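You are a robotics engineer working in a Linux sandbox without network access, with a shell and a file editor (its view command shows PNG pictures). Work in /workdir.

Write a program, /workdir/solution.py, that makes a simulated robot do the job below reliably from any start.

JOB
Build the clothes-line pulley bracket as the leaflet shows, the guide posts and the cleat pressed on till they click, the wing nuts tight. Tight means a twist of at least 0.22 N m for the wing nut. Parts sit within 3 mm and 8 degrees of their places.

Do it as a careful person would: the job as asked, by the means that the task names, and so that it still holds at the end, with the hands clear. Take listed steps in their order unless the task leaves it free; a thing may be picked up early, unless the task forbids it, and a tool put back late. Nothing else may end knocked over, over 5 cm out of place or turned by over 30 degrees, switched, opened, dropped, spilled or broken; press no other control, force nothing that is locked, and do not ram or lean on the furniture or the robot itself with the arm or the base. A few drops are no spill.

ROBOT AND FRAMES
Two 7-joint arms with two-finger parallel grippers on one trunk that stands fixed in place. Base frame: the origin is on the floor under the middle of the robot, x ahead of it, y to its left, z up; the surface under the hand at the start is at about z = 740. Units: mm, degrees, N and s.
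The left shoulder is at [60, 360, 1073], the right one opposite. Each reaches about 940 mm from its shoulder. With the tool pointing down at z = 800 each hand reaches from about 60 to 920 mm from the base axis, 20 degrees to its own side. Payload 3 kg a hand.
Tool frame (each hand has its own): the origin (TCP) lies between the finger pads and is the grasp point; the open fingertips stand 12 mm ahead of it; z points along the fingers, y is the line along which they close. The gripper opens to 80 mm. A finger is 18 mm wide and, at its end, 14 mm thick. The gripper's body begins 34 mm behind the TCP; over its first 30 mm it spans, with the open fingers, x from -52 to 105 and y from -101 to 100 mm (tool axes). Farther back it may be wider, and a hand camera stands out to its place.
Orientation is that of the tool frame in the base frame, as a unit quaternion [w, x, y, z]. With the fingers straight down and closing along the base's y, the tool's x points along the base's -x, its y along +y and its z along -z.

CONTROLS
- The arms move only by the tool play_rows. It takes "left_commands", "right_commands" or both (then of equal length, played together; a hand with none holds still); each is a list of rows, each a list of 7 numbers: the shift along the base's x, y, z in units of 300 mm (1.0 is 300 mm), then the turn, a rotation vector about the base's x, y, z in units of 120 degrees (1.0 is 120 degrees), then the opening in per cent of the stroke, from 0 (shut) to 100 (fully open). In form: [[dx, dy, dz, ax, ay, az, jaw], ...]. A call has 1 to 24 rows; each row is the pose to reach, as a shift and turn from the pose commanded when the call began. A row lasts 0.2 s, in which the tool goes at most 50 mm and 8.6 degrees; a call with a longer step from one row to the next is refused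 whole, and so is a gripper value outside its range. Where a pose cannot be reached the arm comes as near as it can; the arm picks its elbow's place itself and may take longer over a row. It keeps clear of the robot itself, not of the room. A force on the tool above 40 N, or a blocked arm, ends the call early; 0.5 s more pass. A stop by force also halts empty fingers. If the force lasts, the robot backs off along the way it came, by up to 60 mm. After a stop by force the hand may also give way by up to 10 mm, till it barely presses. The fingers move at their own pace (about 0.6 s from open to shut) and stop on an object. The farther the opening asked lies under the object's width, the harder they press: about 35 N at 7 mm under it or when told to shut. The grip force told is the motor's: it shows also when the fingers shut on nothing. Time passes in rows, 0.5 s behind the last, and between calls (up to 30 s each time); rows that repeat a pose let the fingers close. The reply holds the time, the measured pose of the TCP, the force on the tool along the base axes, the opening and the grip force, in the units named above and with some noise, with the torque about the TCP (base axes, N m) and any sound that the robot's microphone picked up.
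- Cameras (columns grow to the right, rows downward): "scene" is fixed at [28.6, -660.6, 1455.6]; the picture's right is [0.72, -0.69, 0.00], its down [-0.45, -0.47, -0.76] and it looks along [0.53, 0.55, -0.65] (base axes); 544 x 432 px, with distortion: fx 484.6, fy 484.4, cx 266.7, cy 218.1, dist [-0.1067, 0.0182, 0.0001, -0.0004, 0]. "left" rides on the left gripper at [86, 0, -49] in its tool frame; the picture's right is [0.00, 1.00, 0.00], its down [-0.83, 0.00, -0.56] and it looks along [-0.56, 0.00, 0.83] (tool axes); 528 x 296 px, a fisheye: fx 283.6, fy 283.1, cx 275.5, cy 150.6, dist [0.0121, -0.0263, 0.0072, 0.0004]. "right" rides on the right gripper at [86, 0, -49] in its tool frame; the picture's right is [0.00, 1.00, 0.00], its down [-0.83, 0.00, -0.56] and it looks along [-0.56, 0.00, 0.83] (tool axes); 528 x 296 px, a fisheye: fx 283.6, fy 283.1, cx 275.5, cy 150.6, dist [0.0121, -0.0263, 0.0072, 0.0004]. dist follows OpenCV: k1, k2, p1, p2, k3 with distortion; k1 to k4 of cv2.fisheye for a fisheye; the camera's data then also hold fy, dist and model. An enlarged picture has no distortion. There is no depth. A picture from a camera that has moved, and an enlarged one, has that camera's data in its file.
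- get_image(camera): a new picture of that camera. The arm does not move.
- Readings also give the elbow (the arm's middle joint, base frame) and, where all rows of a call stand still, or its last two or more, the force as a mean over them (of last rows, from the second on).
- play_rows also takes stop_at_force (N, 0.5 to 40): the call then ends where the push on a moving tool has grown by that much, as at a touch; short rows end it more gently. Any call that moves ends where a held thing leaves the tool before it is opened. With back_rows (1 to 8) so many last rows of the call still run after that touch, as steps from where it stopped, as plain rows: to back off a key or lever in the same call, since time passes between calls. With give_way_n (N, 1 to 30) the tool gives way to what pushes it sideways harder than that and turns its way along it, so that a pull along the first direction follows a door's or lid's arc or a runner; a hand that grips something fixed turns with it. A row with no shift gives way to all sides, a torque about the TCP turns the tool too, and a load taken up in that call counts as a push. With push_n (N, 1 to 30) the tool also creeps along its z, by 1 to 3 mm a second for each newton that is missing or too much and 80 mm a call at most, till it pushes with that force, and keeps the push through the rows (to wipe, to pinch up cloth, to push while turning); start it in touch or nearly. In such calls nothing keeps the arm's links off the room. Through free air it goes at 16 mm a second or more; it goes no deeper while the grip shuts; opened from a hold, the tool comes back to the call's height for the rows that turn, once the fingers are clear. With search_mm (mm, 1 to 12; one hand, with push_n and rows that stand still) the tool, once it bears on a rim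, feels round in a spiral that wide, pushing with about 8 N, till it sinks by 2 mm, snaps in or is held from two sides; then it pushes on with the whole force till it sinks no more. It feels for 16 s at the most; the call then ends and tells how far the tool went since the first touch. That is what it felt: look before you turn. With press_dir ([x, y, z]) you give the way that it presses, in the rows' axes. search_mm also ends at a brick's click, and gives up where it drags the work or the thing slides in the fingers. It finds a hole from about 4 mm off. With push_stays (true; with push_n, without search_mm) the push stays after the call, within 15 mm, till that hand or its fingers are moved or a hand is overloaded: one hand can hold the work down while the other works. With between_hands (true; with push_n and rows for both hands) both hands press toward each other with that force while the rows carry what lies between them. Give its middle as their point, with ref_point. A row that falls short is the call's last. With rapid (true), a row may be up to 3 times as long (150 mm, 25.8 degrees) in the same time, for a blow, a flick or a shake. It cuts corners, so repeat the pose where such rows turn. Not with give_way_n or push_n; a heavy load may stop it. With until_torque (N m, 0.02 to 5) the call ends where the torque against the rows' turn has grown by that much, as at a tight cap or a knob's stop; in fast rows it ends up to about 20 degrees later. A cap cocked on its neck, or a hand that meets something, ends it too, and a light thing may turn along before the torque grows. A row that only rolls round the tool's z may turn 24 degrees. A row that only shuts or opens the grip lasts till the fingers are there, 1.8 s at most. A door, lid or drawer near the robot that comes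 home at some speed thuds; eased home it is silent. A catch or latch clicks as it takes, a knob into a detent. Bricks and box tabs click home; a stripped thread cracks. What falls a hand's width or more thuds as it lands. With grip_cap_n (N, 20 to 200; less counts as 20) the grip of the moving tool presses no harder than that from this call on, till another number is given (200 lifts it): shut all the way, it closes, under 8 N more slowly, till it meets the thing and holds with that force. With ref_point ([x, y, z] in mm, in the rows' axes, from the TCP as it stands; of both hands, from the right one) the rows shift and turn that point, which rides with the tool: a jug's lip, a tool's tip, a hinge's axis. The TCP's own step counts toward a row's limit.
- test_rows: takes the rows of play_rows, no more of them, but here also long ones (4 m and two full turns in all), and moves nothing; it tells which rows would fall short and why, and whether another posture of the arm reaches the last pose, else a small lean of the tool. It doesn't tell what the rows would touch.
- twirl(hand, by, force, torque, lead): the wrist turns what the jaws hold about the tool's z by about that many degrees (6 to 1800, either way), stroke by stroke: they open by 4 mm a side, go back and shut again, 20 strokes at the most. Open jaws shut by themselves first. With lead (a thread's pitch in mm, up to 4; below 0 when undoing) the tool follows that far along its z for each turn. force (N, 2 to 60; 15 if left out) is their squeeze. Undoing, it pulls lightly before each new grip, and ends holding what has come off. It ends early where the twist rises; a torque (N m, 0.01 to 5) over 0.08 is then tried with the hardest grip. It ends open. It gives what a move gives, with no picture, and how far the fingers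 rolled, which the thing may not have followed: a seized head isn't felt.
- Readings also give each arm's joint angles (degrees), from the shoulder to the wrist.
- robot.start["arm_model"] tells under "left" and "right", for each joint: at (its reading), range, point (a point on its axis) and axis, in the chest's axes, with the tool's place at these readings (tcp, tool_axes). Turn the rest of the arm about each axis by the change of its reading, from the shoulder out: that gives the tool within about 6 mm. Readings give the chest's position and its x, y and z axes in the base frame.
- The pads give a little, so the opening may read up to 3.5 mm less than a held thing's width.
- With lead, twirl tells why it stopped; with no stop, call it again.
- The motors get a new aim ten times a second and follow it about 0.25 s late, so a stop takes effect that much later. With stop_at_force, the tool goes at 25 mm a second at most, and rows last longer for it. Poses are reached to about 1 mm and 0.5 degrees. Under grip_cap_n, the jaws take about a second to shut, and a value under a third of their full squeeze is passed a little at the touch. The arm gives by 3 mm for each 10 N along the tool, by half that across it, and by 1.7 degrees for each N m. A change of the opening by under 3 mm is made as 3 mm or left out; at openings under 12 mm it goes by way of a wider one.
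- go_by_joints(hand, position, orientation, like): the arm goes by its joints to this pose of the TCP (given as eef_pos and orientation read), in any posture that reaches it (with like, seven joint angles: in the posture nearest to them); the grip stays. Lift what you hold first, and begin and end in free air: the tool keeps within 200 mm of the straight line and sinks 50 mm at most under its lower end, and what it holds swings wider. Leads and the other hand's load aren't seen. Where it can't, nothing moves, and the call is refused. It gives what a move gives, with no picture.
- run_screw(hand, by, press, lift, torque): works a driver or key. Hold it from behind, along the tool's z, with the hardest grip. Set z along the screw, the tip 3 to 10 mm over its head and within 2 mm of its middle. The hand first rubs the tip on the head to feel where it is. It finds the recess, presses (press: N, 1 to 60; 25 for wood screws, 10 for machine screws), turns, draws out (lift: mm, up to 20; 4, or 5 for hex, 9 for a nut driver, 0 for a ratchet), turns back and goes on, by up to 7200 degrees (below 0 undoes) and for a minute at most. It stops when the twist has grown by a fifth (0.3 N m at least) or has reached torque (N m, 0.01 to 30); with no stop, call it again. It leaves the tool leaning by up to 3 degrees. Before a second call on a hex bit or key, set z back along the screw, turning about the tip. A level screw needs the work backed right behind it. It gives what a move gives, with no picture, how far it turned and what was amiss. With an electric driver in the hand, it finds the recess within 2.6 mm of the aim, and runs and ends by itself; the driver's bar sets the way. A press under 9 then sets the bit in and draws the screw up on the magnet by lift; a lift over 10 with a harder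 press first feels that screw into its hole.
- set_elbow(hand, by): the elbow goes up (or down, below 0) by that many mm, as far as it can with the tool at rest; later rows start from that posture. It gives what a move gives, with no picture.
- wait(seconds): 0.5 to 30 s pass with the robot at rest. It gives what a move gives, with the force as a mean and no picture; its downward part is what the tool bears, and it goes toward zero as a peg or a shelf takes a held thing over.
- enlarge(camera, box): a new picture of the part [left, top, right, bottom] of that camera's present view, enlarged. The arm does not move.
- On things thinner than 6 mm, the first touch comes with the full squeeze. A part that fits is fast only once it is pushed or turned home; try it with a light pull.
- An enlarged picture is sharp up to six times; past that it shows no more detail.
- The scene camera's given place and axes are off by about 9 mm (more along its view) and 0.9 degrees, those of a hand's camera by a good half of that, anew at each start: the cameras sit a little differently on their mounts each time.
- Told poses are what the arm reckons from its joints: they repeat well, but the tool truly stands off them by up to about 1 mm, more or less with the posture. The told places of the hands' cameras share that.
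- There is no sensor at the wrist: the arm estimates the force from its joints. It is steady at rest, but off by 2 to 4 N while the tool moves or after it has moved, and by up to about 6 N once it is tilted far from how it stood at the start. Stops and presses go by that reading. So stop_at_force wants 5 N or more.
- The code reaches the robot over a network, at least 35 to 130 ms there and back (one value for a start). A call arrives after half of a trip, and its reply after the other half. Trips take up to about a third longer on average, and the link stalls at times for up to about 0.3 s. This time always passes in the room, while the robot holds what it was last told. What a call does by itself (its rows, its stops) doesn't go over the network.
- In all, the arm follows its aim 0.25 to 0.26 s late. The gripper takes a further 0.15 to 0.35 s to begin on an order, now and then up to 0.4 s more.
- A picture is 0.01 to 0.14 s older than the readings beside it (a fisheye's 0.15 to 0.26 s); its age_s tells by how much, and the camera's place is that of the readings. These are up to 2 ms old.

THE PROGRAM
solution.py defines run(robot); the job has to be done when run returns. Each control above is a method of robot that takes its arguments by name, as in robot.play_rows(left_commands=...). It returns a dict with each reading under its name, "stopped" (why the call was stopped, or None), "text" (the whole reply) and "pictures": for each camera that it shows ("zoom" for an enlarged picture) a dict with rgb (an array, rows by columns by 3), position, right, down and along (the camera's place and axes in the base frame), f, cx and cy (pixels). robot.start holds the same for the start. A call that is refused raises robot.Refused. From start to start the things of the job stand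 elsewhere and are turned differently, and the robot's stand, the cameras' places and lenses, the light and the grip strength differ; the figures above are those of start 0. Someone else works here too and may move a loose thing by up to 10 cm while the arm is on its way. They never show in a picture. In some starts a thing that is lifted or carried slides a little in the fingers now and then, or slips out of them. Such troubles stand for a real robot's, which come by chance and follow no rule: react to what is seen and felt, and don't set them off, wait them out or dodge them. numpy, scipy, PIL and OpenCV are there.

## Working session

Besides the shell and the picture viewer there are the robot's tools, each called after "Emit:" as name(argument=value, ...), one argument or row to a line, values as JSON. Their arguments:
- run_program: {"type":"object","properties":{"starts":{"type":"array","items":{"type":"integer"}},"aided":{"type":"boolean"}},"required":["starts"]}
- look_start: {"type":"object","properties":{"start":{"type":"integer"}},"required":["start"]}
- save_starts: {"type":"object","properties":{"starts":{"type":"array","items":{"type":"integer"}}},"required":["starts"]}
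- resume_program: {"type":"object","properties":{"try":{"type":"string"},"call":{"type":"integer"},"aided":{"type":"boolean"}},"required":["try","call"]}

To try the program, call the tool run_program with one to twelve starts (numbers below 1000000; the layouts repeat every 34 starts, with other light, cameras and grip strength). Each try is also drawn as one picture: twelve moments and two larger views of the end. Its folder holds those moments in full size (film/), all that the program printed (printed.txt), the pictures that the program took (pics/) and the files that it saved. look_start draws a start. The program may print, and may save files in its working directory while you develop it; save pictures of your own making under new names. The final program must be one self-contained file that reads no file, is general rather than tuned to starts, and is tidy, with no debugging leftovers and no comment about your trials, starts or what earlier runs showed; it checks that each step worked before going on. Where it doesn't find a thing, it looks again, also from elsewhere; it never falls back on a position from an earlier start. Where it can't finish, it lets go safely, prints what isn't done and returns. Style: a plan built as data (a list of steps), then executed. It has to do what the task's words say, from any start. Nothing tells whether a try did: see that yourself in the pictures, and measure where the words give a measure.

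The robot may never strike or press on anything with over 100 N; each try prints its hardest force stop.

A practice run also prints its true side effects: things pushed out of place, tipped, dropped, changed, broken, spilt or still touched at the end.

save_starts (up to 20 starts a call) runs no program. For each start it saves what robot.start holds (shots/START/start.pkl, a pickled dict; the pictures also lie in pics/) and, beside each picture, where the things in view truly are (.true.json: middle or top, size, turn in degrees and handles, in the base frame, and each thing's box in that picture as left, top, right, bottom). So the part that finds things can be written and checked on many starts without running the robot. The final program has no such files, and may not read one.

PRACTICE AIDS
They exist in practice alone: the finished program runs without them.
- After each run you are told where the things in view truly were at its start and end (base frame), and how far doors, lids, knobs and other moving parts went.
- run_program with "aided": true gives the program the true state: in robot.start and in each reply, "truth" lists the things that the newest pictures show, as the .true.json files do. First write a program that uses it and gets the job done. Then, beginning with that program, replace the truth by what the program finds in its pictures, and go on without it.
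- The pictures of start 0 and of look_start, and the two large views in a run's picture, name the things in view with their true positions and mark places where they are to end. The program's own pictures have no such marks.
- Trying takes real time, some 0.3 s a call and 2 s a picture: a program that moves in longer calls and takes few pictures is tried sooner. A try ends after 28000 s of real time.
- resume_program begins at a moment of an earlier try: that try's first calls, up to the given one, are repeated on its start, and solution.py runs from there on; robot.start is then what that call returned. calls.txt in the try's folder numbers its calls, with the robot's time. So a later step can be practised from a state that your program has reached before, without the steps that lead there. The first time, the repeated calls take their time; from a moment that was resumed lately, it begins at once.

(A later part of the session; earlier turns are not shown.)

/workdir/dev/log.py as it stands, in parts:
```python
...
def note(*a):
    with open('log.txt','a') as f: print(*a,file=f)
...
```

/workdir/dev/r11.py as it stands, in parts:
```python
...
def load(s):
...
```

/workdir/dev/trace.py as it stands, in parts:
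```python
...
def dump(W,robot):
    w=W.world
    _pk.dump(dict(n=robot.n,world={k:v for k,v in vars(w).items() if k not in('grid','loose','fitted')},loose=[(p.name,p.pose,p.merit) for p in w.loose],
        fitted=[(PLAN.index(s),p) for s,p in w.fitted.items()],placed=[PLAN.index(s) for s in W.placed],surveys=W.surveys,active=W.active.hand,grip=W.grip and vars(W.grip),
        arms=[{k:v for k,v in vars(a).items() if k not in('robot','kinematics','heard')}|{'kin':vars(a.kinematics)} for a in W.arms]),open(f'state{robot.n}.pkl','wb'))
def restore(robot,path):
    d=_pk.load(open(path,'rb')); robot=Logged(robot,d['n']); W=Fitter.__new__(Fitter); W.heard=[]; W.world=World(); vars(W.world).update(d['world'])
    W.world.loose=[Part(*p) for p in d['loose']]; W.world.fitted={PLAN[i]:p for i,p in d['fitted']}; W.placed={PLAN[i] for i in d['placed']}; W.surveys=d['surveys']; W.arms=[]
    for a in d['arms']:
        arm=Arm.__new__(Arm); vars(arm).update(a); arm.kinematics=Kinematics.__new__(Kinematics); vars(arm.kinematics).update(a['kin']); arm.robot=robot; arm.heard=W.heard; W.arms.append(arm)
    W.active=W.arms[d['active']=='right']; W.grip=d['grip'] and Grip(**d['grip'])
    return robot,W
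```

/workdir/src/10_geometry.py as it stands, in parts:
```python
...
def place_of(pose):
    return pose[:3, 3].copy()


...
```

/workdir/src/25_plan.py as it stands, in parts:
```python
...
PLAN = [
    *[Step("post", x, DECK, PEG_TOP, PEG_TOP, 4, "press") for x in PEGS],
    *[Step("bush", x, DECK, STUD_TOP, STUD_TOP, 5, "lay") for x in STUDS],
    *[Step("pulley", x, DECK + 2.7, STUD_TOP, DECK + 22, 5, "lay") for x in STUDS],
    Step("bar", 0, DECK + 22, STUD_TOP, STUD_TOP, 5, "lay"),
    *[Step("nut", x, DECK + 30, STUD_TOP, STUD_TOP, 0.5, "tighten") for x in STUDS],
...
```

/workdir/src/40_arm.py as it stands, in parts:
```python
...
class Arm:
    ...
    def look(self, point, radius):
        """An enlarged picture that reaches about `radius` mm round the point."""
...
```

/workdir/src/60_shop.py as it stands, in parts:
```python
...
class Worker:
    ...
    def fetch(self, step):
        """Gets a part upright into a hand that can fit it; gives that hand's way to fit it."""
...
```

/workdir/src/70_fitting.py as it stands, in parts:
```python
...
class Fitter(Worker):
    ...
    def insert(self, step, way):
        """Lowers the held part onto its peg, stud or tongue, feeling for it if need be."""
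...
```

```bash
cd /workdir; cat src/60_shop* src/70_fitting*
```

```text
# ---------------------------------------------------------------- the worker

class Worker:
    def __init__(self, robot):
        self.heard = []
        self.arms = [Arm(robot, hand, self.heard) for hand in ("left", "right")]
        self.world = World()
        self.active = None
        self.grip = None
        self.surveys = 0

    # -------- getting about

    def rise(self, arm):
        """Straight up to cruising height."""
        if arm.aim[2, 3] < CRUISE - 1 and arm.glide(cruising(arm.aim)):
            raise Trouble("the hand was held back on its way up")

    def way_is_free(self, arm, start, end, heights):
        gaps = [heights.arm_gap(arm, start + share * (end - start), 80) for share in np.linspace(0, 1, 25)]
        return min(gaps) >= min(30, gaps[0] - 3, gaps[-1] - 3)

    def move(self, arm, pose, joints):
        """Up to cruising height and over to the pose, round the leaflet if need be."""
        self.rise(arm)
        if length(place_of(pose) - place_of(arm.aim)) < 30 and np.abs(joints - arm.joints).max() < 15:
            stopped = arm.glide(pose, rest=1)
        else:
            heights, solve = self.world.heights(), arm.kinematics.solve
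            first, last = (shift(-120, 0, 90) @ end for end in (arm.aim, pose))
            first, last = (first, solve(first, arm.joints)), (last, solve(last, joints))
            middle = tool_pose((480, 150 * arm.side, CRUISE + 120), 180)
            middle = middle, arm.kinematics.posture(middle)
            for stops in ([], [first], [last], [first, last], [first, middle, last]):
                stops = [stop for stop in stops if stop[1] is not None] + [(pose, joints)]
                postures = [arm.joints] + [stop[1] for stop in stops]
                if all(self.way_is_free(arm, *pair, heights) for pair in zip(postures, postures[1:])):
                    break
            stopped = any(arm.swing(*stop) for stop in stops)
        if stopped or length(place_of(pose) - place_of(arm.pose)) > 5:
            raise Trouble("the hand did not get through")

    def park(self, arm):
        pose = tool_pose((330, 520 * arm.side, 1080), 180)
        self.move(arm, pose, arm.kinematics.posture(pose))

    def go(self, arm, pose, joints):
        """Moves the arm, with the other one out of its way."""
        if self.active is not arm:
            self.park(self.arms[arm is self.arms[0]])
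            self.active = arm
        self.move(arm, pose, joints)

    def go_above(self, reach):
        self.go(reach.arm, cruising(reach.pose), reach.above)

    # -------- looking

    def viewpoint(self, arms, place, headings):
        """A pose at cruising height from which the place is well in view."""
        heights, options = self.world.heights(), []
        for arm in arms:
            inward = toward(bearing(arm.kinematics.shoulder - place))
            for rank, heading in enumerate(headings):
                for back, lift in ((0, 0), (40, 0), (80, 0), (120, 30), (170, 70)):
                    pose = tool_pose(np.r_[(place + back * inward)[:2], CRUISE + lift], heading)
                    x, y, z = carry(inverse(pose @ arm.camera), place)
                    if abs(x) < 0.6 * z and -0.42 * z < y < 0.3 * z:
                        cost = awkward(arm, pose) + 0.3 * back + 4 * rank + 25 * (arm is not self.active)
                        options.append((cost, arm, pose))
        best = easiest(((cost, reach_for(arm, pose, 80, heights)) for cost, arm, pose in
                        sorted(options, key=lambda option: option[0])), enough=2)
        if best is None:
            raise Trouble("no hand can look there")
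        return best[1]

    def overview(self):
        """Pictures of the whole table from high up, each time from other places."""
        dx, dy = ((0, 0), (-40, 70), (20, -70), (-20, 20))[self.surveys % 4]
        self.surveys += 1
        views = []
        for arm in sorted(self.arms, key=lambda arm: arm is not self.active):
            middle = 30 + 250 * arm.side + dy
            for x, tilt, far in ((530, 28, 480), (640, 5, 790)):
                pose = tool_pose((x + dx, middle, 1110), 180, tilt)
                self.go(arm, pose, arm.kinematics.posture(pose))
                if not arm.mount.any():
                    arm.calibrate()
                arm.set_jaw(80)
                views += [arm.look((far, middle + across, TABLE), 240) for across in (-165, 165)]
        return views

    def survey(self):
        """Finds everything on the table anew."""
        world, views = self.world, self.overview()
        world.leaflet = find_leaflet(views)
        world.bracket = find_bracket(views, world.leaflet, world.bracket, assembly(tuple(world.fitted)))
        world.loose = []
        bar = None if any(step.name == "bar" for step in world.fitted) else find_bar(views, world.leaflet, world.bracket)
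        if bar is not None:
            world.loose.append(Part("bar", bar))
            if bar[2, 3] > TABLE + 7:
                world.rest = raised(bar, -14)
        world.read_table(views)
        world.loose += find_parts(views, world.things(), world.could_hold_part)
        world.read_table(views)

    def measure(self, arm, part, reach):
        """Looks at the part from where the hand is; False if it is not there."""
        size = np.ptp(SHAPES[part.name].corners, axis=0).max() / 2
        view = arm.look(part.middle, size + reach + 14)
        others = self.world.around(part.middle, 70, without=part)
        if part.name == "bar":
            score, pose = identify_bar(view, part.pose, reach, others)
        else:
            score, _, pose = identify([part.name], view, part.middle, reach, others)
        if score < 0.6:
            return False
        if part.name == "post":
            pose, _ = open_end_down(arm.look(middle_of("post", pose), 24), pose)
        part.pose, part.merit = pose, score
        return True

    def locate(self, name, near, part=None):
        """A loose part of that name, freshly measured from close by."""
        world = self.world
        candidates = [other for other in world.loose if other.name == name]
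        candidates.sort(key=lambda other: (other is not part, other.merit < 0.68,
                                           turns_left(name, other.pose) * 300 + length(other.middle - near)))
        for candidate in candidates:
            self.go_above(self.viewpoint(self.arms, candidate.middle, (180, 150, -150, 110, -110)))
            if self.measure(self.active, candidate, 14):
                return candidate
            world.loose.remove(candidate)
            if candidate.merit > 0.78:
                raise Trouble(f"a {name} is no longer where it was")
        raise Trouble(f"no {name} was found")

    # -------- gripping and setting down

    @staticmethod
    def lower(arm, pose, slow=24.0, force=7.0):
        """Straight down to the pose, feeling its way for the last stretch; True if it met something."""
        start = raised(pose, min(slow, arm.aim[2, 3] - pose[2, 3]))
        return bool(arm.glide(start, rest=1) or arm.glide(pose, step=2.5, stop_at_force=force))

    def holding(self):
        return self.grip is not None and self.grip.widths[0] < self.active.width < self.grip.widths[1]

    def let_go(self):
        if self.grip is not None:
            self.active.set_jaw(self.grip.opening)
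            self.grip = None

    def pick(self, part, reach, grip, family=grips_on):
        """Takes the part, after a last look from straight above the grip."""
        arm = reach.arm
        self.go_above(reach)
        before = part.pose
        if not self.measure(arm, part, 8) or part.pose[:3, 2] @ before[:3, 2] < 0.9:
            raise Trouble(f"the {part.name} is not where it was")
        grip = min(family(part.name, part.pose, [grip.tilt]), key=lambda other: abs(wrapped(other.heading - grip.heading)))
        arm.set_jaw(grip.opening)
        if self.lower(arm, grip.pose) and arm.pose[2, 3] > grip.pose[2, 3] + 2:
            raise Trouble(f"the fingers met something over the {part.name}")
        x, _, z = carry(inverse(arm.pose), place_of(grip.pose))
        grip.held = grip.taken = shift(x, 0, z) @ grip.held
        arm.set_jaw(0)
        self.grip = grip
        if not self.holding():
            self.let_go()
            raise Trouble(f"the fingers did not get the {part.name}")
        self.world.loose.remove(part)
        self.rise(arm)

    def check_grip(self):
        """Looks at the held part, and takes in how it has slid between the pads."""
        arm, grip = self.active, self.grip
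        if not self.holding():
            raise Trouble(f"the {grip.name} slipped out")
        pose = arm.pose @ grip.held
        view = arm.look(carry(arm.pose, (35, 0, 5)) if grip.name == "bar" else middle_of(grip.name, pose), 45)
        score, held = in_hand(grip.name, view, arm.pose, grip.taken)
        if score < 0.45:
            raise Trouble(f"the {grip.name} has slid in the fingers")
        grip.held = held

    def put(self, reach):
        """Sets the held part down on the table."""
        arm, grip = reach.arm, self.grip
        self.go_above(reach)
        if not self.holding():
            raise Trouble(f"the {grip.name} slipped out")
        self.lower(arm, raised(reach.pose, -0.3), force=6)
        part = Part(grip.name, settled(grip.name, arm.pose @ grip.held), merit=0.7)
        self.world.loose.append(part)
        self.let_go()
        self.rise(arm)
        return part

    def place_for(self, arm, grip, tilt, fitters, heights):
        """Where the arm can set the part down at that tilt, so that the next grip will be easy."""
        world, name = self.world, grip.name
        low, _ = setting_down(grip, tilt)
        standing = turns_left(name, low @ grip.held) == 0
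        size = np.ptp(SHAPES[name].corners, axis=0).max() / 2
        places = world.grid.places[::12, ::12].reshape(-1, 2)
        cells = world.grid.index(places)
        roomy = world.bare[cells] & (heights.room[cells] > min(size, 30) + 32)
        options = []
        for place, room in zip(places[roomy], heights.room[cells][roomy]):
            beyond = min(length(place - other.kinematics.shoulder[:2]) for other in fitters) - 700
            cost = (0.03 * length(place - grip.pose[:2, 3]) + 0.02 * length(place - world.bracket[:2, 3])
                    + 0.3 * max(0.0, size + 70 - room) + min(max(0.0, beyond), 90.0))
            for heading in range(0, 360, 30):
                pose = shift(*place) @ turn(z=heading) @ low
                options.append((cost + awkward(arm, pose), pose))

        def checked(pose):
            cells = world.grid.index(carry(pose @ grip.held, SHAPES[name].points))
            if heights.room[cells].min() < 12 or not world.bare[cells].all():
                return None
            reach = reach_for(arm, pose, grip.opening, heights)
            if reach and not standing:
                next_grips = self.turning_grips(name, settled(name, pose @ grip.held))
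                return reach if easiest_grip(self.arms, next_grips, heights, 1) else None
            return reach

        options.sort(key=lambda option: option[0])
        return easiest(((cost, checked(pose)) for cost, pose in options[:2500]), enough=6)

    @staticmethod
    def turning_grips(name, pose):
        tilts = (-20, -27, -14) if turns_left(name, pose) == 1 else (55, 45)
        return [grip for grip in grips_on(name, pose, tilts) if tilt_for_turning(grip) is not None]

    def shift_part(self, part, fitters, family, grips, turning=False):
        """Takes the part with one of the grips and sets it down in the open; None if no hand can."""
        heights, plans = self.world.heights(without=part), []
        for arm in self.arms:
            taking = easiest_grip([arm], grips, heights)
            if taking:
                grip = taking[2]
                leaving = self.place_for(arm, grip, tilt_for_turning(grip) if turning else grip.tilt, fitters, heights)
                if leaving:
                    cost = sum(option[0] + option[1].strain for option in (taking, leaving))
                    plans.append((cost + 10 * (arm is not self.active), taking[1], grip, leaving[1]))
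        if not plans:
            return None
        _, taking, grip, leaving = min(plans, key=lambda plan: plan[0])
        self.pick(part, taking, grip, family)
        return self.put(leaving)

    def carry_clear(self, part, fitters):
        for family in (grips_on, rough_grips_on):
            moved = self.shift_part(part, fitters, family, family(part.name, part.pose, (0, -10, 15, -20, 30, 45, 54)))
            if moved:
                return moved
        return None

    def rehandle(self, part, fitters):
        """Turns the part toward upright, or brings it into the open, or else clears a neighbour away."""
        turning = self.turning_grips(part.name, part.pose) if turns_left(part.name, part.pose) else []
        moved = self.shift_part(part, fitters, grips_on, turning, turning=True) or self.carry_clear(part, fitters)
        if moved:
            return moved
        for other in sorted(self.world.loose, key=lambda other: length(other.middle - part.middle)):
            if other is not part and length(other.middle - part.middle) < 90 and self.carry_clear(other, self.arms):
                return part
        raise Trouble(f"no hand can take the {part.name}")

    def ways_to_fit(self, step):
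        """For each arm that can fit the step's part, its easiest way."""
        heights = self.world.heights()
        grips = grips_on(step.name, self.world.bracket @ step.seat, [0])
        grips = [grip for grip in grips if heights.hand_gap(grip.pose, grip.opening + 10) >= 0] or grips
        ways = {arm: option[1] for arm in self.arms for option in [easiest_grip([arm], grips, heights)] if option}
        if not ways:
            raise Trouble(f"no hand reaches the {step.name}'s place")
        return ways

    def fetch(self, step):
        """Gets a part upright into a hand that can fit it; gives that hand's way to fit it."""
        world, ways, part = self.world, self.ways_to_fit(step), None
        for _ in range(6):
            part = self.locate(step.name, place_of(world.bracket @ step.seat), part)
            if turns_left(part.name, part.pose) == 0:
                heights, grips = world.heights(without=part), grips_on(part.name, part.pose, [0])
                options = [(option[0] + option[1].strain + ways[arm].strain + 10 * (arm is not self.active), option)
                           for arm in ways for option in [easiest_grip([arm], grips, heights)] if option]
                if options:
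                    _, reach, grip = min(options, key=lambda option: option[0])[1]
                    self.pick(part, reach, grip)
                    return ways[reach.arm]
            part = self.rehandle(part, list(ways))
        raise Trouble(f"the {step.name} could not be made ready")

    def free_hand(self):
        """Sets down what the hand holds, and takes the hand up."""
        arm = self.active
        if self.holding():
            self.rise(arm)
            tilt = self.grip.tilt if turns_left(self.grip.name, self.grip.pose @ self.grip.held) else 0
            leaving = self.place_for(arm, self.grip, tilt, self.arms, self.world.heights())
            if leaving is None:
                raise Trouble(f"there is no room to set the {self.grip.name} down")
            self.put(leaving[1])
        elif arm:
            self.let_go()
            self.rise(arm)


# ---------------------------------------------------------------- fitting

class Fitter(Worker):
    def __init__(self, robot):
        super().__init__(robot)
        self.placed = set()

    def measure_bracket(self, step):
        """Looks at the bracket round the step's place."""
        arm, world = self.active, self.world
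        shape, flat = assembly(tuple(world.fitted)), raised(world.bracket, TABLE - world.bracket[2, 3])
        others = [(SHAPES["nut"], flat @ pose) for done, pose in world.fitted.items() if done.name == "nut"]
        if self.grip:
            others.append((SHAPES[self.grip.name], arm.pose @ self.grip.held))
        view = arm.look(carry(flat, (step.x, 0, 35)), 75)
        guesses = [flat, *best_matches(shape, view, [flat], 12, others, count=1)]
        fits = [refine(shape, [view], guess, (3, 3, 0.7, 0.1, 0.1, 1.5), others) for guess in guesses]
        pose = max(fits, key=lambda fit: support(shape, view, fit, others))
        if support(shape, view, pose, others) < 0.5:
            raise Trouble("the bracket is not where it was")
        world.bracket = pose

    def seat_of(self, step):
        seat = self.world.bracket @ step.seat
        return shift(*place_of(seat)) @ turn(z=bearing(seat[:3, 0]))

    def goal(self, step, way):
        """The tool's pose that has the held part on its seat."""
        seat, held = self.seat_of(step), self.grip.held
        tool = tool_pose((0, 0, 0), bearing(way.pose[:3, 0]))
        part = tool @ held
        if lean_of(part) > (0.5 if step.name == "bar" else 3):
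            tool = turn(*np.cross(part[:3, 2], EZ) * lean_of(part) / math.sin(math.radians(lean_of(part)))) @ tool
        if step.name in ("bar", "cleat"):
            tool = turn(z=wrapped(bearing(seat[:3, 0]) - bearing(part[:3, 0]), 180)) @ tool
        tool = shift(*(place_of(seat) - place_of(tool @ held))) @ tool
        if lean_of(part) > 15 or lean_of(part) > 3 and self.world.heights().hand_gap(tool, self.grip.opening) < -2:
            raise Trouble(f"the {step.name} sits badly in the fingers")
        return tool

    def insert(self, step, way):
        """Lowers the held part onto its peg, stud or tongue, feeling for it if need be."""
        arm, entry, top = way.arm, step.entry - step.z, step.top - step.z
        aside = np.eye(4)
        if step.name == "bar":
            across = self.world.bracket[:3, 1]
            aside = shift(*(-45 * np.sign(across[0]) * across))
        self.go(arm, aside @ cruising(way.pose), way.above)
        for _ in range(3):
            self.check_grip()
            self.measure_bracket(step)
            if arm.glide(aside @ raised(self.goal(step, way), top + 16), rest=1):
                raise Trouble(f"the {step.name} met something on its way")
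            self.measure_bracket(step)
            arm.glide(raised(self.goal(step, way), top + 12), step=15, rest=1)
            self.check_grip()
            goal = self.goal(step, way)
            arm.glide(raised(goal, top + 8), raised(goal, -2), step=2.7, stop_at_force=7)
            if arm.pose[2, 3] > goal[2, 3] + entry - step.bite and self.holding():
                arm.play([arm.aim] * 4, push_n=10, search_mm=4)
            if not self.holding() or arm.pose[2, 3] < goal[2, 3] + entry - step.bite:
                return
            self.rise(arm)
            arm.glide(aside @ arm.aim, rest=1)
        raise Trouble(f"the {step.name} would not go on")

    def inspect(self, step):
        """The part's pose on its seat, seen from a little above; the seat is given up if it shows none."""
        arm, world = self.active, self.world
        for attempt in range(3):
            if attempt:
                heading = bearing(arm.aim[:3, 0]) + 70
                self.go_above(self.viewpoint(self.arms, place_of(self.seat_of(step)),
                                             (heading, heading - 140, heading + 60, 180)))
                arm = self.active
            self.measure_bracket(step)
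            seat = self.seat_of(step)
            view = arm.look(middle_of(step.name, seat), 75 if step.name == "bar" else 45)
            others = world.around(place_of(seat), 70)
            score, pose = seated(step.name, view, seat, step.entry - step.z, others)
            if score > 0.55:
                return pose
        self.placed.discard(step)
        raise Trouble(f"the {step.name} is not on its seat")

    def height_of(self, step):
        """How far the part stands above its seat."""
        return self.inspect(step)[2, 3] - self.seat_of(step)[2, 3]

    def push_down(self, step, height, forces):
        """Presses on the part's top with shut fingers, harder and harder till it clicks."""
        arm = self.active
        tall = SHAPES[step.name].corners[:, 2].max()
        touch = moved_to(arm.aim, place_of(self.seat_of(step)) + (0, 0, height + tall + 12))
        arm.set_jaw(0)
        if not self.lower(arm, raised(touch, -6), slow=14):
            raise Trouble(f"the fingers missed the {step.name}")
        for force in forces:
            if self.clicked() or arm.glide(raised(arm.aim, (arm.force[2] - force) / STIFFNESS), step=1.5, rest=2):
                break
        arm.glide(raised(touch, 45))
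        arm.set_jaw(60)

    def clicked(self):
        return any("snap" in sound or "click" in sound for sound in self.heard)

    def press(self, step):
        height = self.height_of(step)
        if not self.clicked():
            self.push_down(step, height, (16, 24, 30, 34, 37, 48))
            height = self.height_of(step)
        if height > (1.5 if self.clicked() else 0.6):
            raise Trouble(f"the {step.name} has not clicked home")
        return step.seat

    def lay(self, step):
        height = self.height_of(step)
        if height > 2:
            raise Trouble(f"the {step.name} has not gone down")
        return step.seat

    def tighten(self, step):
        raise Trouble("no nuts yet")

    def do(self, step):
        if step in self.placed:
            self.go_above(min(self.ways_to_fit(step).values(), key=lambda way: way.strain))
        else:
            self.heard.clear()
            self.insert(step, self.fetch(step))
            self.placed.add(step)
            self.let_go()
            self.active.glide(raised(self.active.aim, 55), rest=1)
        self.world.fitted[step] = getattr(self, step.finish)(step)
```

```bash
cd /workdir/dev; cat mk.sh log.py trace.py exp5.py ed.py lg.py show.py st.py o1.py; head -50 lib.py
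```

```text
#!/bin/bash
# builds solution.py from src and an optional experiment file
cd /workdir; cat src/*.py $@ > solution.py; python3 -m py_compile solution.py

import time as _time
class Logged:
    """dev proxy: logs every call"""
    def __init__(self,robot,n=0): self._r=robot; self.start=robot.start; self.Refused=robot.Refused; self.n=n; self.t=0
    def __getattr__(self,name):
        if name.startswith('_'): raise AttributeError(name)
        f=getattr(self._r,name)
        def g(**k):
            self.n+=1
            try: r=f(**k)
            except self.Refused as e:
                note(f'   #{self.n} {name} REFUSED {e}'); raise
            self.t=r.get('time',self.t)
            h=k.get('hand') or k.get('camera') or ('left' if 'left_commands' in k else 'right')
            if name!='enlarge':
                o={a:b for a,b in k.items() if not a.endswith('commands') and a not in('hand','like','orientation','position')}
                rows=k.get(h+'_commands')
                snd=[l for l in r['text'].split('\n') if not l.startswith(('left_','right_','time','chest','truth','stopped','left joints','right joints'))]
                note(f"   #{self.n} {r['time']:.1f} {h[0]} {name[:4]}{len(rows) if rows else ''} {o or ''} p={r[h+'_eef_pos']} F={r[h+'_force']} M={r[h+'_moment'][2]} w={r[h+'_gripper_width']} g={r[h+'_grip_force']} {r['stopped'] or ''} {' '.join(snd)[:300]}")
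            else: note(f'   #{self.n} zoom {h}')
            return r
        return g
def note(*a):
    with open('log.txt','a') as f: print(*a,file=f)
def pz(p): return '(%.1f,%.1f,%.1f|yaw%.1f lean%.1f to%.0f)'%(*place_of(p),bearing(p[:3,0]),lean_of(p),bearing(p[:3,2]))

import pickle as _pk
def _wrap(owner,name,show):
    g=globals(); f=getattr(owner,name) if owner else g[name]
    def w(*a,**k):
        r=f(*a,**k)
        try: s=show(a,r)
        except Exception as e: s=f'?{e!r}'
        if s is not None: note(name,s)
        return r
    setattr(owner,name,w) if owner else g.__setitem__(name,w)
def _rel(a,b):
    return np.r_[place_of(b)-place_of(a),turn_between(a,b)].round(1).tolist()
_wrap(None,'in_hand',lambda a,r:f'{a[0]} {r[0]:.2f} {_rel(a[3],r[1])}')
_wrap(None,'seated',lambda a,r:f'{a[0]} {r[0]:.2f} {_rel(a[2],r[1])}')
_wrap(None,'camera_mount',lambda a,r:r.round(2).tolist())
_wrap(None,'open_end_down',lambda a,r:f'lean {lean_of(r[0]):.0f} ratio {r[1]:.1f}')
_wrap(Worker,'measure',lambda a,r:f'{a[2].name} {r} {a[2].merit:.2f} {pz(a[2].pose)}')
_wrap(Worker,'survey',lambda a,r:pz(a[0].world.bracket)+' '+' '.join(f'{p.name}:{p.merit:.2f}@{p.middle[0]:.0f},{p.middle[1]:.0f}/{lean_of(p.pose):.0f}' for p in a[0].world.loose))
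_wrap(Worker,'pick',lambda a,r:f'{a[0].active.hand} {a[1].name} tilt {a[3].tilt} w={a[0].active.width}')
_wrap(Worker,'put',lambda a,r:pz(r.pose))
_wrap(Fitter,'measure_bracket',lambda a,r:pz(a[0].world.bracket))
_wrap(Fitter,'insert',lambda a,r:'foot above seat %.1f'%((a[0].active.pose@a[0].grip.held)[2,3]-a[0].seat_of(a[1])[2,3]))
def dump(W,robot):
    w=W.world
    _pk.dump(dict(n=robot.n,world={k:v for k,v in vars(w).items() if k not in('grid','loose','fitted')},loose=[(p.name,p.pose,p.merit) for p in w.loose],
        fitted=[(PLAN.index(s),p) for s,p in w.fitted.items()],placed=[PLAN.index(s) for s in W.placed],surveys=W.surveys,active=W.active.hand,grip=W.grip and vars(W.grip),
        arms=[{k:v for k,v in vars(a).items() if k not in('robot','kinematics','heard')}|{'kin':vars(a.kinematics)} for a in W.arms]),open(f'state{robot.n}.pkl','wb'))
def restore(robot,path):
    d=_pk.load(open(path,'rb')); robot=Logged(robot,d['n']); W=Fitter.__new__(Fitter); W.heard=[]; W.world=World(); vars(W.world).update(d['world'])
    W.world.loose=[Part(*p) for p in d['loose']]; W.world.fitted={PLAN[i]:p for i,p in d['fitted']}; W.placed={PLAN[i] for i in d['placed']}; W.surveys=d['surveys']; W.arms=[]
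    for a in d['arms']:
        arm=Arm.__new__(Arm); vars(arm).update(a); arm.kinematics=Kinematics.__new__(Kinematics); vars(arm.kinematics).update(a['kin']); arm.robot=robot; arm.heard=W.heard; W.arms.append(arm)
    W.active=W.arms[d['active']=='right']; W.grip=d['grip'] and Grip(**d['grip'])
    return robot,W

def run(robot):
    robot=Logged(robot); W=Fitter(robot); lost=True
    for step in [s for s in PLAN if s.name!='nut']:
        for attempt in range(3):
            note('STEP',step.name,step.x,'call',robot.n,'t',robot.t)
            try:
                if lost: W.free_hand(); W.survey(); lost=False
                dump(W,robot); W.do(step); break
            except Trouble as e:
                note('TROUBLE',e); print('TROUBLE',step.name,step.x,robot.n,e); lost=True
        else: break
    W.free_hand(); dump(W,robot); print('done',robot.n,robot.t)
def sub(f,a,b):
    f='/workdir/src/'+f; s=open(f).read(); assert s.count(a)==1,(f,a,s.count(a)); open(f,'w').write(s.replace(a,b))
def between(f,a,b,new):
    f='/workdir/src/'+f; s=open(f).read(); i=s.index(a); j=s.index(b,i) if b else len(s); open(f,'w').write(s[:i]+new+s[j:])
import sys,re,glob
f=glob.glob(f'/workdir/runs/{int(sys.argv[1]):03d}_start{sys.argv[2]}/log.txt')[0]
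a,b=(int(sys.argv[3]),int(sys.argv[4])) if len(sys.argv)>3 else (0,-1)
n=0
for l in open(f):
    m=re.match(r'   #(\d+)',l)
    if m: n=int(m[1])
    if (not m and (b<0 or a<=n<=b)) or (m and a<=n<=b):
        l=re.sub(r"Step\(name='(\w+)', x=([-\d.]+).*",r'\1 \2',l)
        l=re.sub(r'(left|right) joints allow.*?\]','',l); l=re.sub(r'; the commanded pose now lies.*?got','',l).replace('the force on the tool changed by as much as was asked','FORCE')
        l=re.sub(r'stops so far.*','',l); print(l.strip().replace(', ',',').replace("'",'').replace('stop_at_force','saf')[:330])
from lib import *
# show.py run start cols scale call...
r=(int(sys.argv[1]),int(sys.argv[2])); zm=zmap(r); ims=[];lab=[]
for c in sys.argv[5:]:
    a,b=(c.split('-')*2)[:2]
    for k in zm:
        if int(a)<=k<=int(b): ims.append(g(pic(r,zm[k])['rgb'][:,:,::-1])); lab.append(k)
mont(ims,int(sys.argv[3]),'/workdir/a.png',float(sys.argv[4]),lab)
from lib import *
exec(open('/workdir/dev/log.py').read())
def note(*a): pass
_src=open('/workdir/dev/trace.py').read(); exec('import pickle as _pk\n'+_src[_src.index('def dump'):])
class Fake:
    Refused=KeyError
    def __init__(s,n=0): s.start=pickle.load(open(f'/workdir/shots/{n%34}/start.pkl','rb'))
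def state(r,n=None):
    fs={int(f.split('state')[-1][:-4]):f for f in glob.glob(rundir(r)+'/state*.pkl')}
    return restore(Fake(r[1]),fs[max(k for k in fs if n is None or k<=n)])[1]
def why(arm,pose,opening,heights):
    gp=heights.hand_gap(pose,opening)
    if gp<0: return f'gap{gp:.0f}'
    j=arm.kinematics.posture(pose)
    if j is None: return 'ik'
    a=arm.kinematics.solve(cruising(pose),j,relax=False)
    if a is None: return 'ik2'
    if min(j[3],a[3])<38: return 'elbow%.0f'%min(j[3],a[3])
    if heights.arm_gap(arm,j,opening)<-.5: return 'armgap'
    return 'OK'
def hmap(W,h,c,R=150):
    i,j=W.world.grid.index(np.array(c)); n=R//2
    im=cv2.applyColorMap(np.clip((h.tops-TABLE)*4,0,255).astype(np.uint8),cv2.COLORMAP_TURBO); cv2.circle(im,(int(j),int(i)),2,(255,255,255),-1)
    return cv2.resize(im[i-n:i+n,j-n:j+n][::-1,::-1],None,fx=3,fy=3,interpolation=0)
if __name__=='__main__':
  for r,name in (((12,0),'cleat'),((12,3),'bush')):
    W=state(r); p=max((p for p in W.world.loose if p.name==name),key=lambda p:p.merit); h=W.world.heights(without=p); print(pz(p.pose),[(q.name,(q.middle-p.middle).round()) for q in W.world.loose if length(q.middle-p.middle)<70])
    rows={}
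    for gr in grips_on(name,p.pose,(0,-10,15,-20,30,45,54)):
        rows.setdefault((round(gr.heading),gr.widths[1]),[]).append(f'{gr.tilt}:'+'/'.join(why(a,gr.pose,gr.opening,h) for a in W.arms))
    pass
    for fam in (rough_grips_on,):
        gs=fam(name,p.pose,(0,-10,15,-20,30,45,54)); print([(a.hand[0],round(gr.heading),gr.tilt,round(gr.opening)) for gr in gs for a in W.arms if why(a,gr.pose,gr.opening,h)=='OK'])
    ims=globals().get('ims',[])+[hmap(W,h,p.middle[:2]*(1,1)-(0,100 if name=='cleat' else 0),250 if name=='cleat' else 150)]
  mont(ims,2,'/workdir/a.png',.7)
from lib import *
import re
def survey_views(r,k=0):
    L=open(rundir(r)+'/log.txt').read(); zm=zmap(r); ms=[eval(m) for m in re.findall(r'camera_mount (.*)',L)]
    calls=[(int(a),h) for a,h in re.findall(r'#(\d+) zoom (\w+)',L)][:14]; hands=[calls[0][1],calls[7][1]]
    return [VW(r,zm[c],ms[hands.index(h)]) for i,(c,h) in enumerate(calls) if i%7>=3]
def ortho(views,cell=3):
    G=Grid(cell); pts=np.dstack([G.places,np.full(G.size,TABLE)]); out=np.zeros((*G.size,3)); best=np.full(G.size,1e9)
    for v in views:
        w=np.clip(v.pixels(np.eye(4),pts),-9,9999).astype(np.float32); ok=cv2.remap(v.beside([]).astype(np.float32),w,None,cv2.INTER_LINEAR)>.99
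        d=np.linalg.norm(G.places-place_of(v.camera)[:2],axis=2); m=ok&(d<best); out[m]=cv2.remap(v.rgb,w,None,cv2.INTER_LINEAR)[m]; best[m]=d[m]
    return out.astype(np.uint8)[::-1,::-1,::-1].copy()
if __name__=='__main__':
    ims=[ortho(survey_views((12,s))) for s in (0,3,12,15)]
    for im in ims:
        for x in range(200,1300,200): cv2.putText(im,str(x),(0,int((1300-x)/3)),0,.4,(0,255,255))
        for y in range(-800,900,200): cv2.putText(im,'|'+str(y),(int((900-y)/3),395),0,.4,(0,255,255))
    mont(ims,2,'/workdir/a.png',1.2)
import glob,json,sys,time,pickle,os
exec(''.join(open(f).read() for f in sorted(glob.glob('/workdir/src/*.py'))))
from mont import mont
np.set_printoptions(suppress=True,linewidth=200,precision=2)
def rundir(run):
    if isinstance(run,tuple): return f'/workdir/runs/{run[0]:03d}_start{run[1]}'
    return glob.glob(f'/workdir/runs/{run:03d}_*')[0]
def pic(run,n):
    f=glob.glob(rundir(run)+f'/pics/{n:03d}_zoom.png')[0]
    d=json.load(open(f[:-4]+'.json')); d['rgb']=cv2.imread(f)[:,:,::-1].copy(); return d
def zooms(run): return sorted(int(os.path.basename(f).split('_')[0]) for f in glob.glob(rundir(run)+'/pics/*_zoom.png'))
def draw(view,shape,pose,im=None,others=(),txt=None):
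    im=view.rgb[:,:,::-1].copy() if im is None else im
    pts,px,n,w=view.edges(shape,pose,others)
    for p,ww in zip(px,w): cv2.circle(im,tuple(np.round(p*8).astype(int)),8,(255,0,255) if ww>.5 else (255,255,0),-1,cv2.LINE_AA,3)
    if txt: cv2.putText(im,txt,(4,im.shape[0]-8),0,0.7,(0,255,255),2)
    return im
CAM=shift(86,0,-49); CAM[:3,:3]=Rotation.from_matrix(np.array([[0,1,0],[-.83,0,-.56],[-.56,0,.83]]).T).as_matrix()
def VW(r,n,mount=np.zeros(6),opening=80):
    p=pic(r,n); return View(p,np.array(mount,float),(fingers_shape(opening),camera_pose(p)@inverse(CAM)))
def g(im): return (255*(im/255.)**0.6).astype(np.uint8)
import re
def zmap(r):
    calls=[int(m[1]) for m in re.finditer(r'#(\d+) zoom',open(rundir(r)+'/log.txt').read())]
    return dict(zip(calls,zooms(r)))
```

View /workdir/dev/leaf.png

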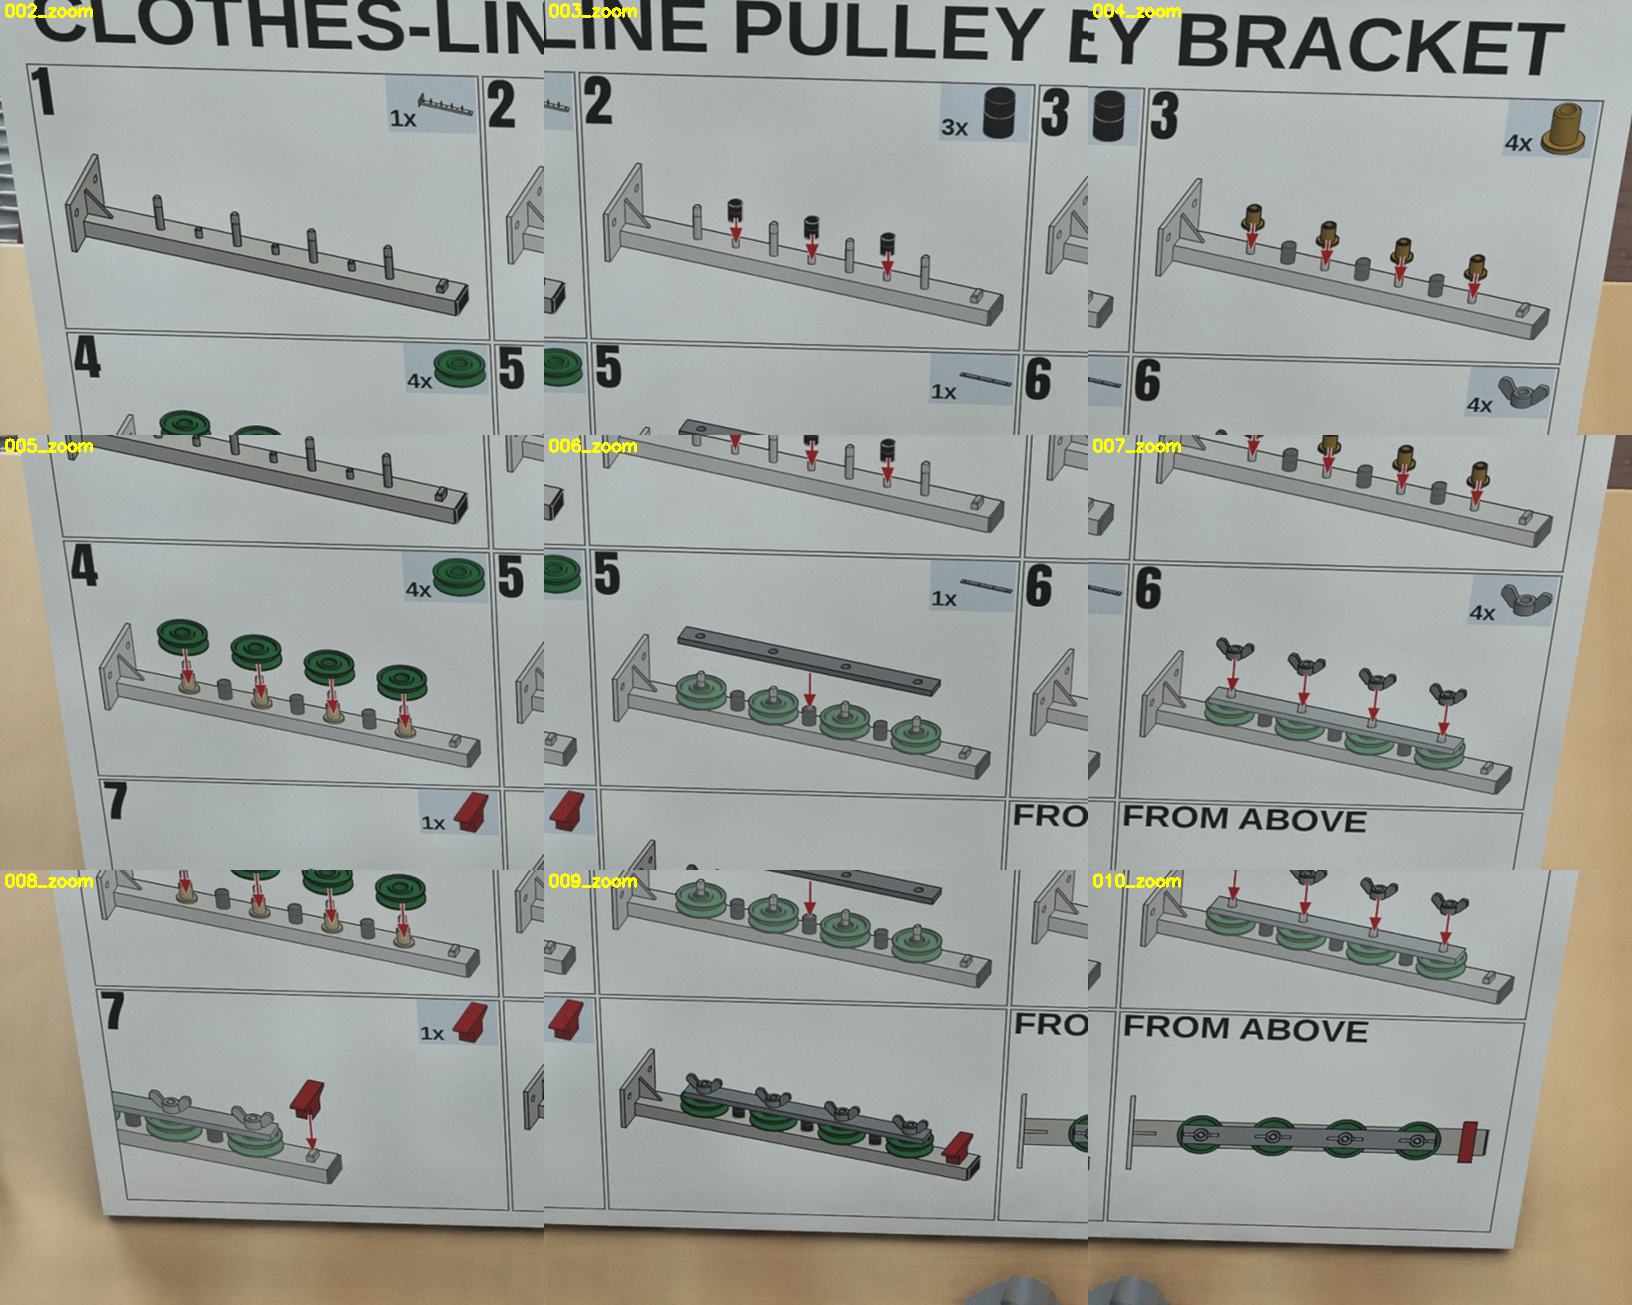

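```bash
cd /workdir/dev; python3 o1.py; python3 lg.py 12 0 440 480 | head -70
```

```text
#440 zoom left
#441 645.8 l go_b  p=[610.3,349.9,1109.7] F=[-1.4,-1.5,1.0] M=-0.03 w=80.1 g=0.0
#442 646.6 l play1  p=[610.1,350.0,1110.1] F=[-1.2,-1.5,0.7] M=-0.02 w=80.1 g=0.1
#443 zoom left
#444 zoom left
#445 649.1 l go_b  p=[329.4,519.9,1079.9] F=[-0.4,-0.7,-0.2] M=0.09 w=80.1 g=0.1
#446 651.7 r go_b  p=[520.3,-149.5,1110.1] F=[0.1,0.0,0.1] M=0.03 w=66.9 g=0.0
#447 652.9 r play1  p=[520.1,-150.0,1110.0] F=[0.0,0.0,0.3] M=0.13 w=79.8 g=0.1
#448 zoom right
#449 zoom right
#450 654.8 r go_b  p=[610.5,-150.2,1110.2] F=[-0.8,0.4,0.0] M=-0.12 w=79.8 g=0.1
#451 655.6 r play1  p=[610.3,-150.0,1110.2] F=[-0.5,0.6,-0.2] M=-0.07 w=79.8 g=0.0
#452 zoom right
#453 zoom right
survey (492.9,-15.7,740.0|yaw-93.1 lean0.0 to0) bar:1.00@613,374/0 nut:0.89@662,-152/90 cleat:0.83@853,-286/90 nut:0.83@660,-357/90 nut:0.83@525,-379/90 nut:0.81@709,-240/90
#454 680.3 r go_b  p=[329.6,-519.9,1080.2] F=[-0.9,1.2,-0.8] M=0.16 w=79.8 g=0.1
#455 683.0 l go_b  p=[613.7,374.3,890.2] F=[-0.8,-0.9,0.0] M=0.0 w=80.1 g=0.1
#456 zoom left
measure bar True 0.96 (618.2,372.7,740.0|yaw0.1 lean0.0 to0)
#457 684.5 l play2  p=[617.8,372.8,890.0] F=[-1.4,-0.8,0.4] M=0.06 w=80.1 g=0.0
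#458 zoom left
measure bar True 0.98 (618.0,372.7,740.0|yaw0.1 lean0.0 to0)
#459 686.0 l play1  p=[617.9,372.9,890.0] F=[-1.3,-0.9,0.4] M=0.06 w=39.9 g=0.1
#460 687.4 l play4  p=[618.4,372.8,777.5] F=[-0.5,-1.1,1.5] M=0.02 w=39.9 g=0.0
#461 690.0 l play10 {saf: 7.0} p=[618.6,372.5,753.8] F=[-0.8,-1.4,0.8] M=-0.09 w=39.9 g=0.0
#462 691.2 l play1  p=[618.6,372.5,753.7] F=[-0.8,-1.2,1.5] M=-0.14 w=24.6 g=35.1
#463 692.7 l play4  p=[617.6,372.6,889.4] F=[0.4,-0.8,-0.1] M=0.03 w=24.6 g=35.2
pick left bar tilt 0 w=24.6
#464 694.9 l go_b  p=[492.3,-15.9,889.7] F=[1.0,-0.9,-0.4] M=-0.09 w=24.6 g=35.6
#465 zoom left
in_hand bar 0.98 [-0.4,-1.1,-0.6,0.0,0.7,-0.2]
#466 zoom left
measure_bracket (494.0,-15.6,740.0|yaw-93.0 lean0.0 to80)
#467 697.2 l play3  p=[494.5,-15.8,830.2] F=[0.2,0.2,0.4] M=0.08 w=24.6 g=35.5
#468 zoom left
in_hand bar 0.97 [-0.2,-0.4,-0.0,-0.0,-0.1,0.1]
#469 zoom left
measure_bracket (493.0,-16.6,739.8|yaw-92.8 lean0.0 to-102)
#470 701.8 l play16 {saf: 7} p=[494.9,-16.6,799.0] F=[0.1,0.2,0.8] M=0.01 w=24.6 g=35.0 stopped in row 16 (left hand): FORCE
insert foot above seat 4.6
#471 703.0 l play1  p=[494.7,-16.4,799.5] F=[0.2,0.0,2.0] M=0.01 w=39.6 g=0.1
#472 704.2 l play3  p=[494.6,-16.2,854.5] F=[-1.4,-0.1,1.1] M=-0.12 w=39.6 g=0.1
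#473 zoom left
measure_bracket (493.3,-16.0,740.3|yaw-92.8 lean0.0 to-90)
#474 zoom left
seated bar 0.56 [0.3,-0.0,1.1,0.0,0.0,-0.1]
STEP cleat 176.0 call 474 t 704.2
#475 706.2 l play1  p=[494.3,-16.3,890.5] F=[-0.1,0.1,1.7] M=-0.06 w=39.6 g=0.0
#476 709.2 l go_b  p=[329.8,520.0,1079.9] F=[-0.4,0.0,1.0] M=0.01 w=39.6 g=0.0
#477 712.8 r go_b  p=[812.9,-288.7,890.4] F=[0.0,0.1,-0.2] M=-0.1 w=79.8 g=0.0
#478 zoom right
measure cleat True 0.92 (843.2,-291.4,747.5|yaw114.8 lean90.0 to25)
TROUBLE no hand can take the cleat
STEP cleat 176.0 call 478 t 712.8
#479 715.2 r go_b  p=[579.6,-290.0,1109.8] F=[0.5,0.2,0.3] M=-0.09 w=79.8 g=0.1
#480 716.0 r play1  p=[579.8,-290.1,1110.0] F=[0.7,0.1,0.3] M=-0.12 w=79.8 g=0.1
```

View /workdir/a.png

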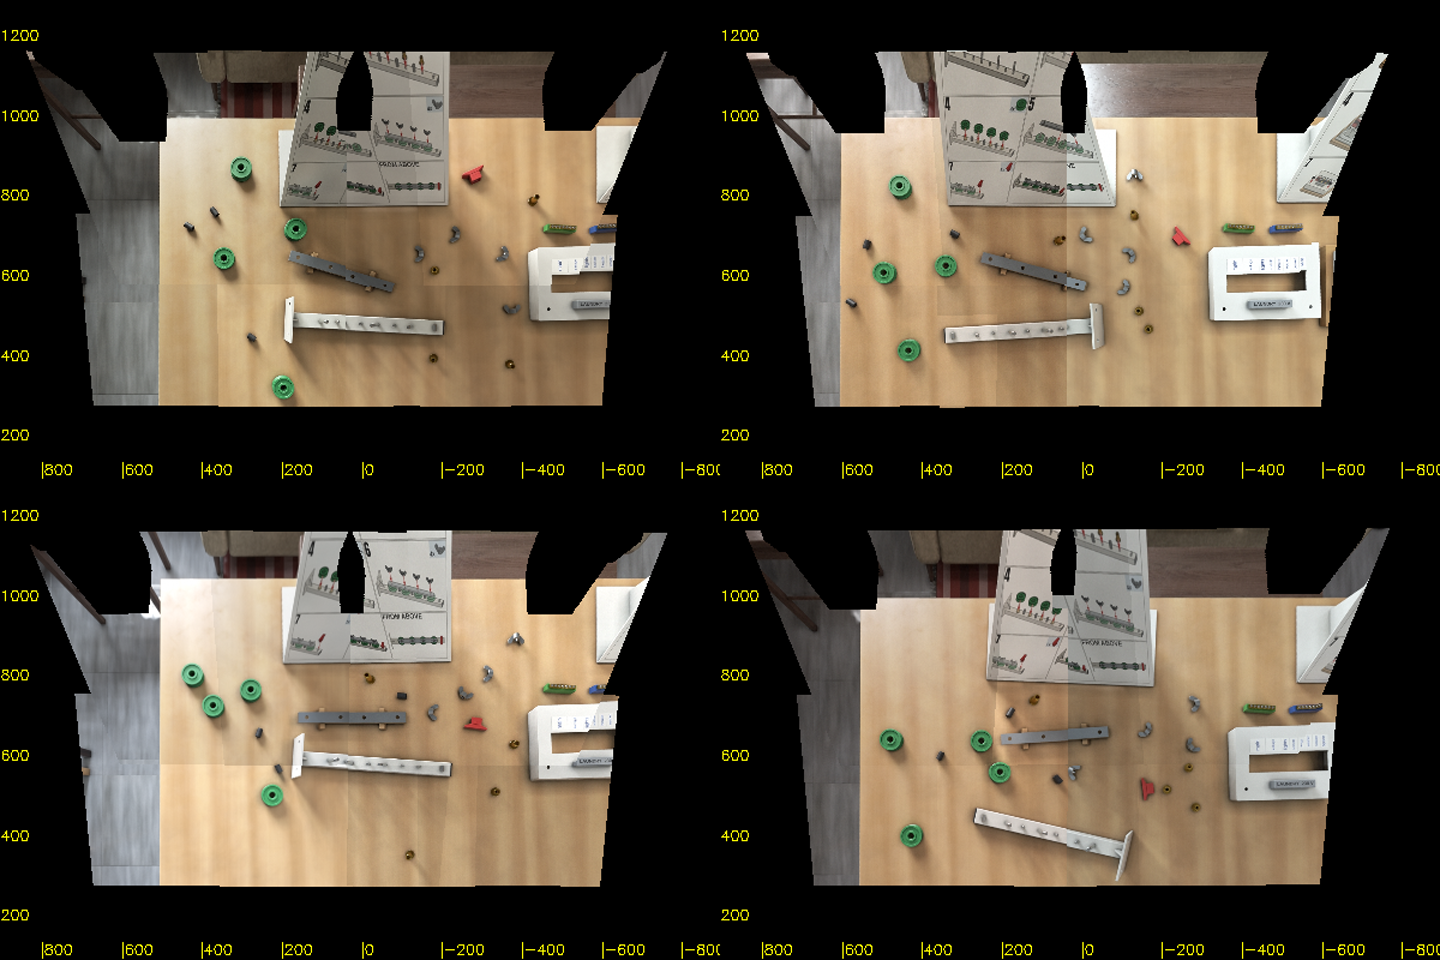

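```bash
cd /workdir/dev; cat > exp6.py <<'E'

def run(robot):
    robot,W=restore(robot,'/workdir/runs/012_start0/state474.pkl')
    step=[s for s in PLAN if s.name=='nut'][1]
    W.heard.clear()
    way=W.fetch(step); arm=way.arm; note('JOINTS',way.joints.round(),arm.kinematics.low,arm.kinematics.high); dump(W,robot)
    W.insert(step,way); dump(W,robot)
    arm.look(place_of(arm.pose),45)
    print('done',robot.n,robot.t)
E
bash mk.sh dev/log.py dev/trace.py dev/exp6.py; python3 -c "
import pickle; d=pickle.load(open('/workdir/shots/0/start.pkl','rb')); print(d['arm_model']['left']['range'],d['arm_model']['right']['range'])"; sed -n 470,476p ../runs/012_start0/calls.txt | cut -c1-150
```

```text
[[-164.0, 164.0], [-99.0, 99.0], [-164.0, 164.0], [6.0, 174.0], [-164.0, 164.0], [-33.0, 179.0], [-209.0, 119.0]] [[-164.0, 164.0], [-99.0, 99.0], [-164.0, 164.0], [6.0, 174.0], [-164.0, 164.0], [-33.0, 179.0], [-209.0, 119.0]]
470 701.8 s play_rows
471 703.0 s play_rows
472 704.2 s play_rows
473 704.4 s enlarge
474 704.9 s enlarge
475 706.2 s play_rows
476 709.2 s go_by_joints
```

Emit:
resume_program(
  try="012_start0",
  call=474,
)

```text
start 0: the program ran to its end; ended at 765 s after 36 calls; force stops 1, the hardest at 40 N; side effects: line nut1 is still touched; picture: runs/013_start0/film.png
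truly, at the start (base frame, mm): pulley bracket arm middle [492.0, -14.0, 771.0], turned -93.0 degrees; keeper bar middle [619.0, 44.0, 758.0], turned -106.0 degrees; flanged bush middle [405.0, -185.0, 751.0], turned -95.0 degrees; line pulley middle [723.0, 162.0, 748.0], turned 140.0 degrees; flanged bush middle [624.0, -189.0, 751.0], turned -86.0 degrees; line pulley middle [337.0, 192.0, 748.0], turned 87.0 degrees; flanged bush middle [797.0, -433.0, 751.0], turned -66.0 degrees; line pulley middle [653.0, 336.0, 748.0], turned -107.0 degrees; flanged bush middle [391.0, -375.0, 751.0], turned -71.0 degrees; line pulley middle [873.0, 294.0, 748.0], turned 84.0 degrees; wing nut middle [663.0, -358.0, 748.0], turned 154.0 degrees; wing nut middle [665.0, -151.0, 748.0], turned -180.0 degrees; wing nut middle [712.0, -240.0, 748.0], turned 169.0 degrees; wing nut middle [527.0, -379.0, 748.0], turned 92.0 degrees; guide post middle [459.0, 269.0, 747.0], turned -34.0 degrees; guide post middle [768.0, 360.0, 747.0], turned 127.0 degrees
truly, at the end (base frame, mm): pulley bracket arm middle [495.0, -15.0, 771.0], turned -93.0 degrees; keeper bar middle [495.0, -16.0, 786.0], turned -93.0 degrees; flanged bush middle [502.0, 104.0, 771.0], turned -36.0 degrees; line pulley middle [497.0, 24.0, 771.0], turned 95.0 degrees; flanged bush middle [497.0, 24.0, 771.0], turned -56.0 degrees; line pulley middle [501.0, 104.0, 771.0], turned 102.0 degrees; flanged bush middle [489.0, -136.0, 771.0], turned -37.0 degrees; line pulley middle [493.0, -56.0, 771.0], turned -167.0 degrees; flanged bush middle [493.0, -56.0, 771.0], turned -53.0 degrees; line pulley middle [489.0, -136.0, 771.0], turned -96.0 degrees; wing nut middle [663.0, -358.0, 748.0], turned 154.0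 degrees; wing nut middle [497.0, 24.0, 808.0], turned -93.0 degrees; wing nut middle [712.0, -240.0, 748.0], turned 169.0 degrees; wing nut middle [527.0, -379.0, 748.0], turned 92.0 degrees; guide post middle [499.0, 64.0, 771.0], turned 0.0 degrees; guide post middle [495.0, -16.0, 771.0], turned -95.0 degrees
done 510 764.5
```

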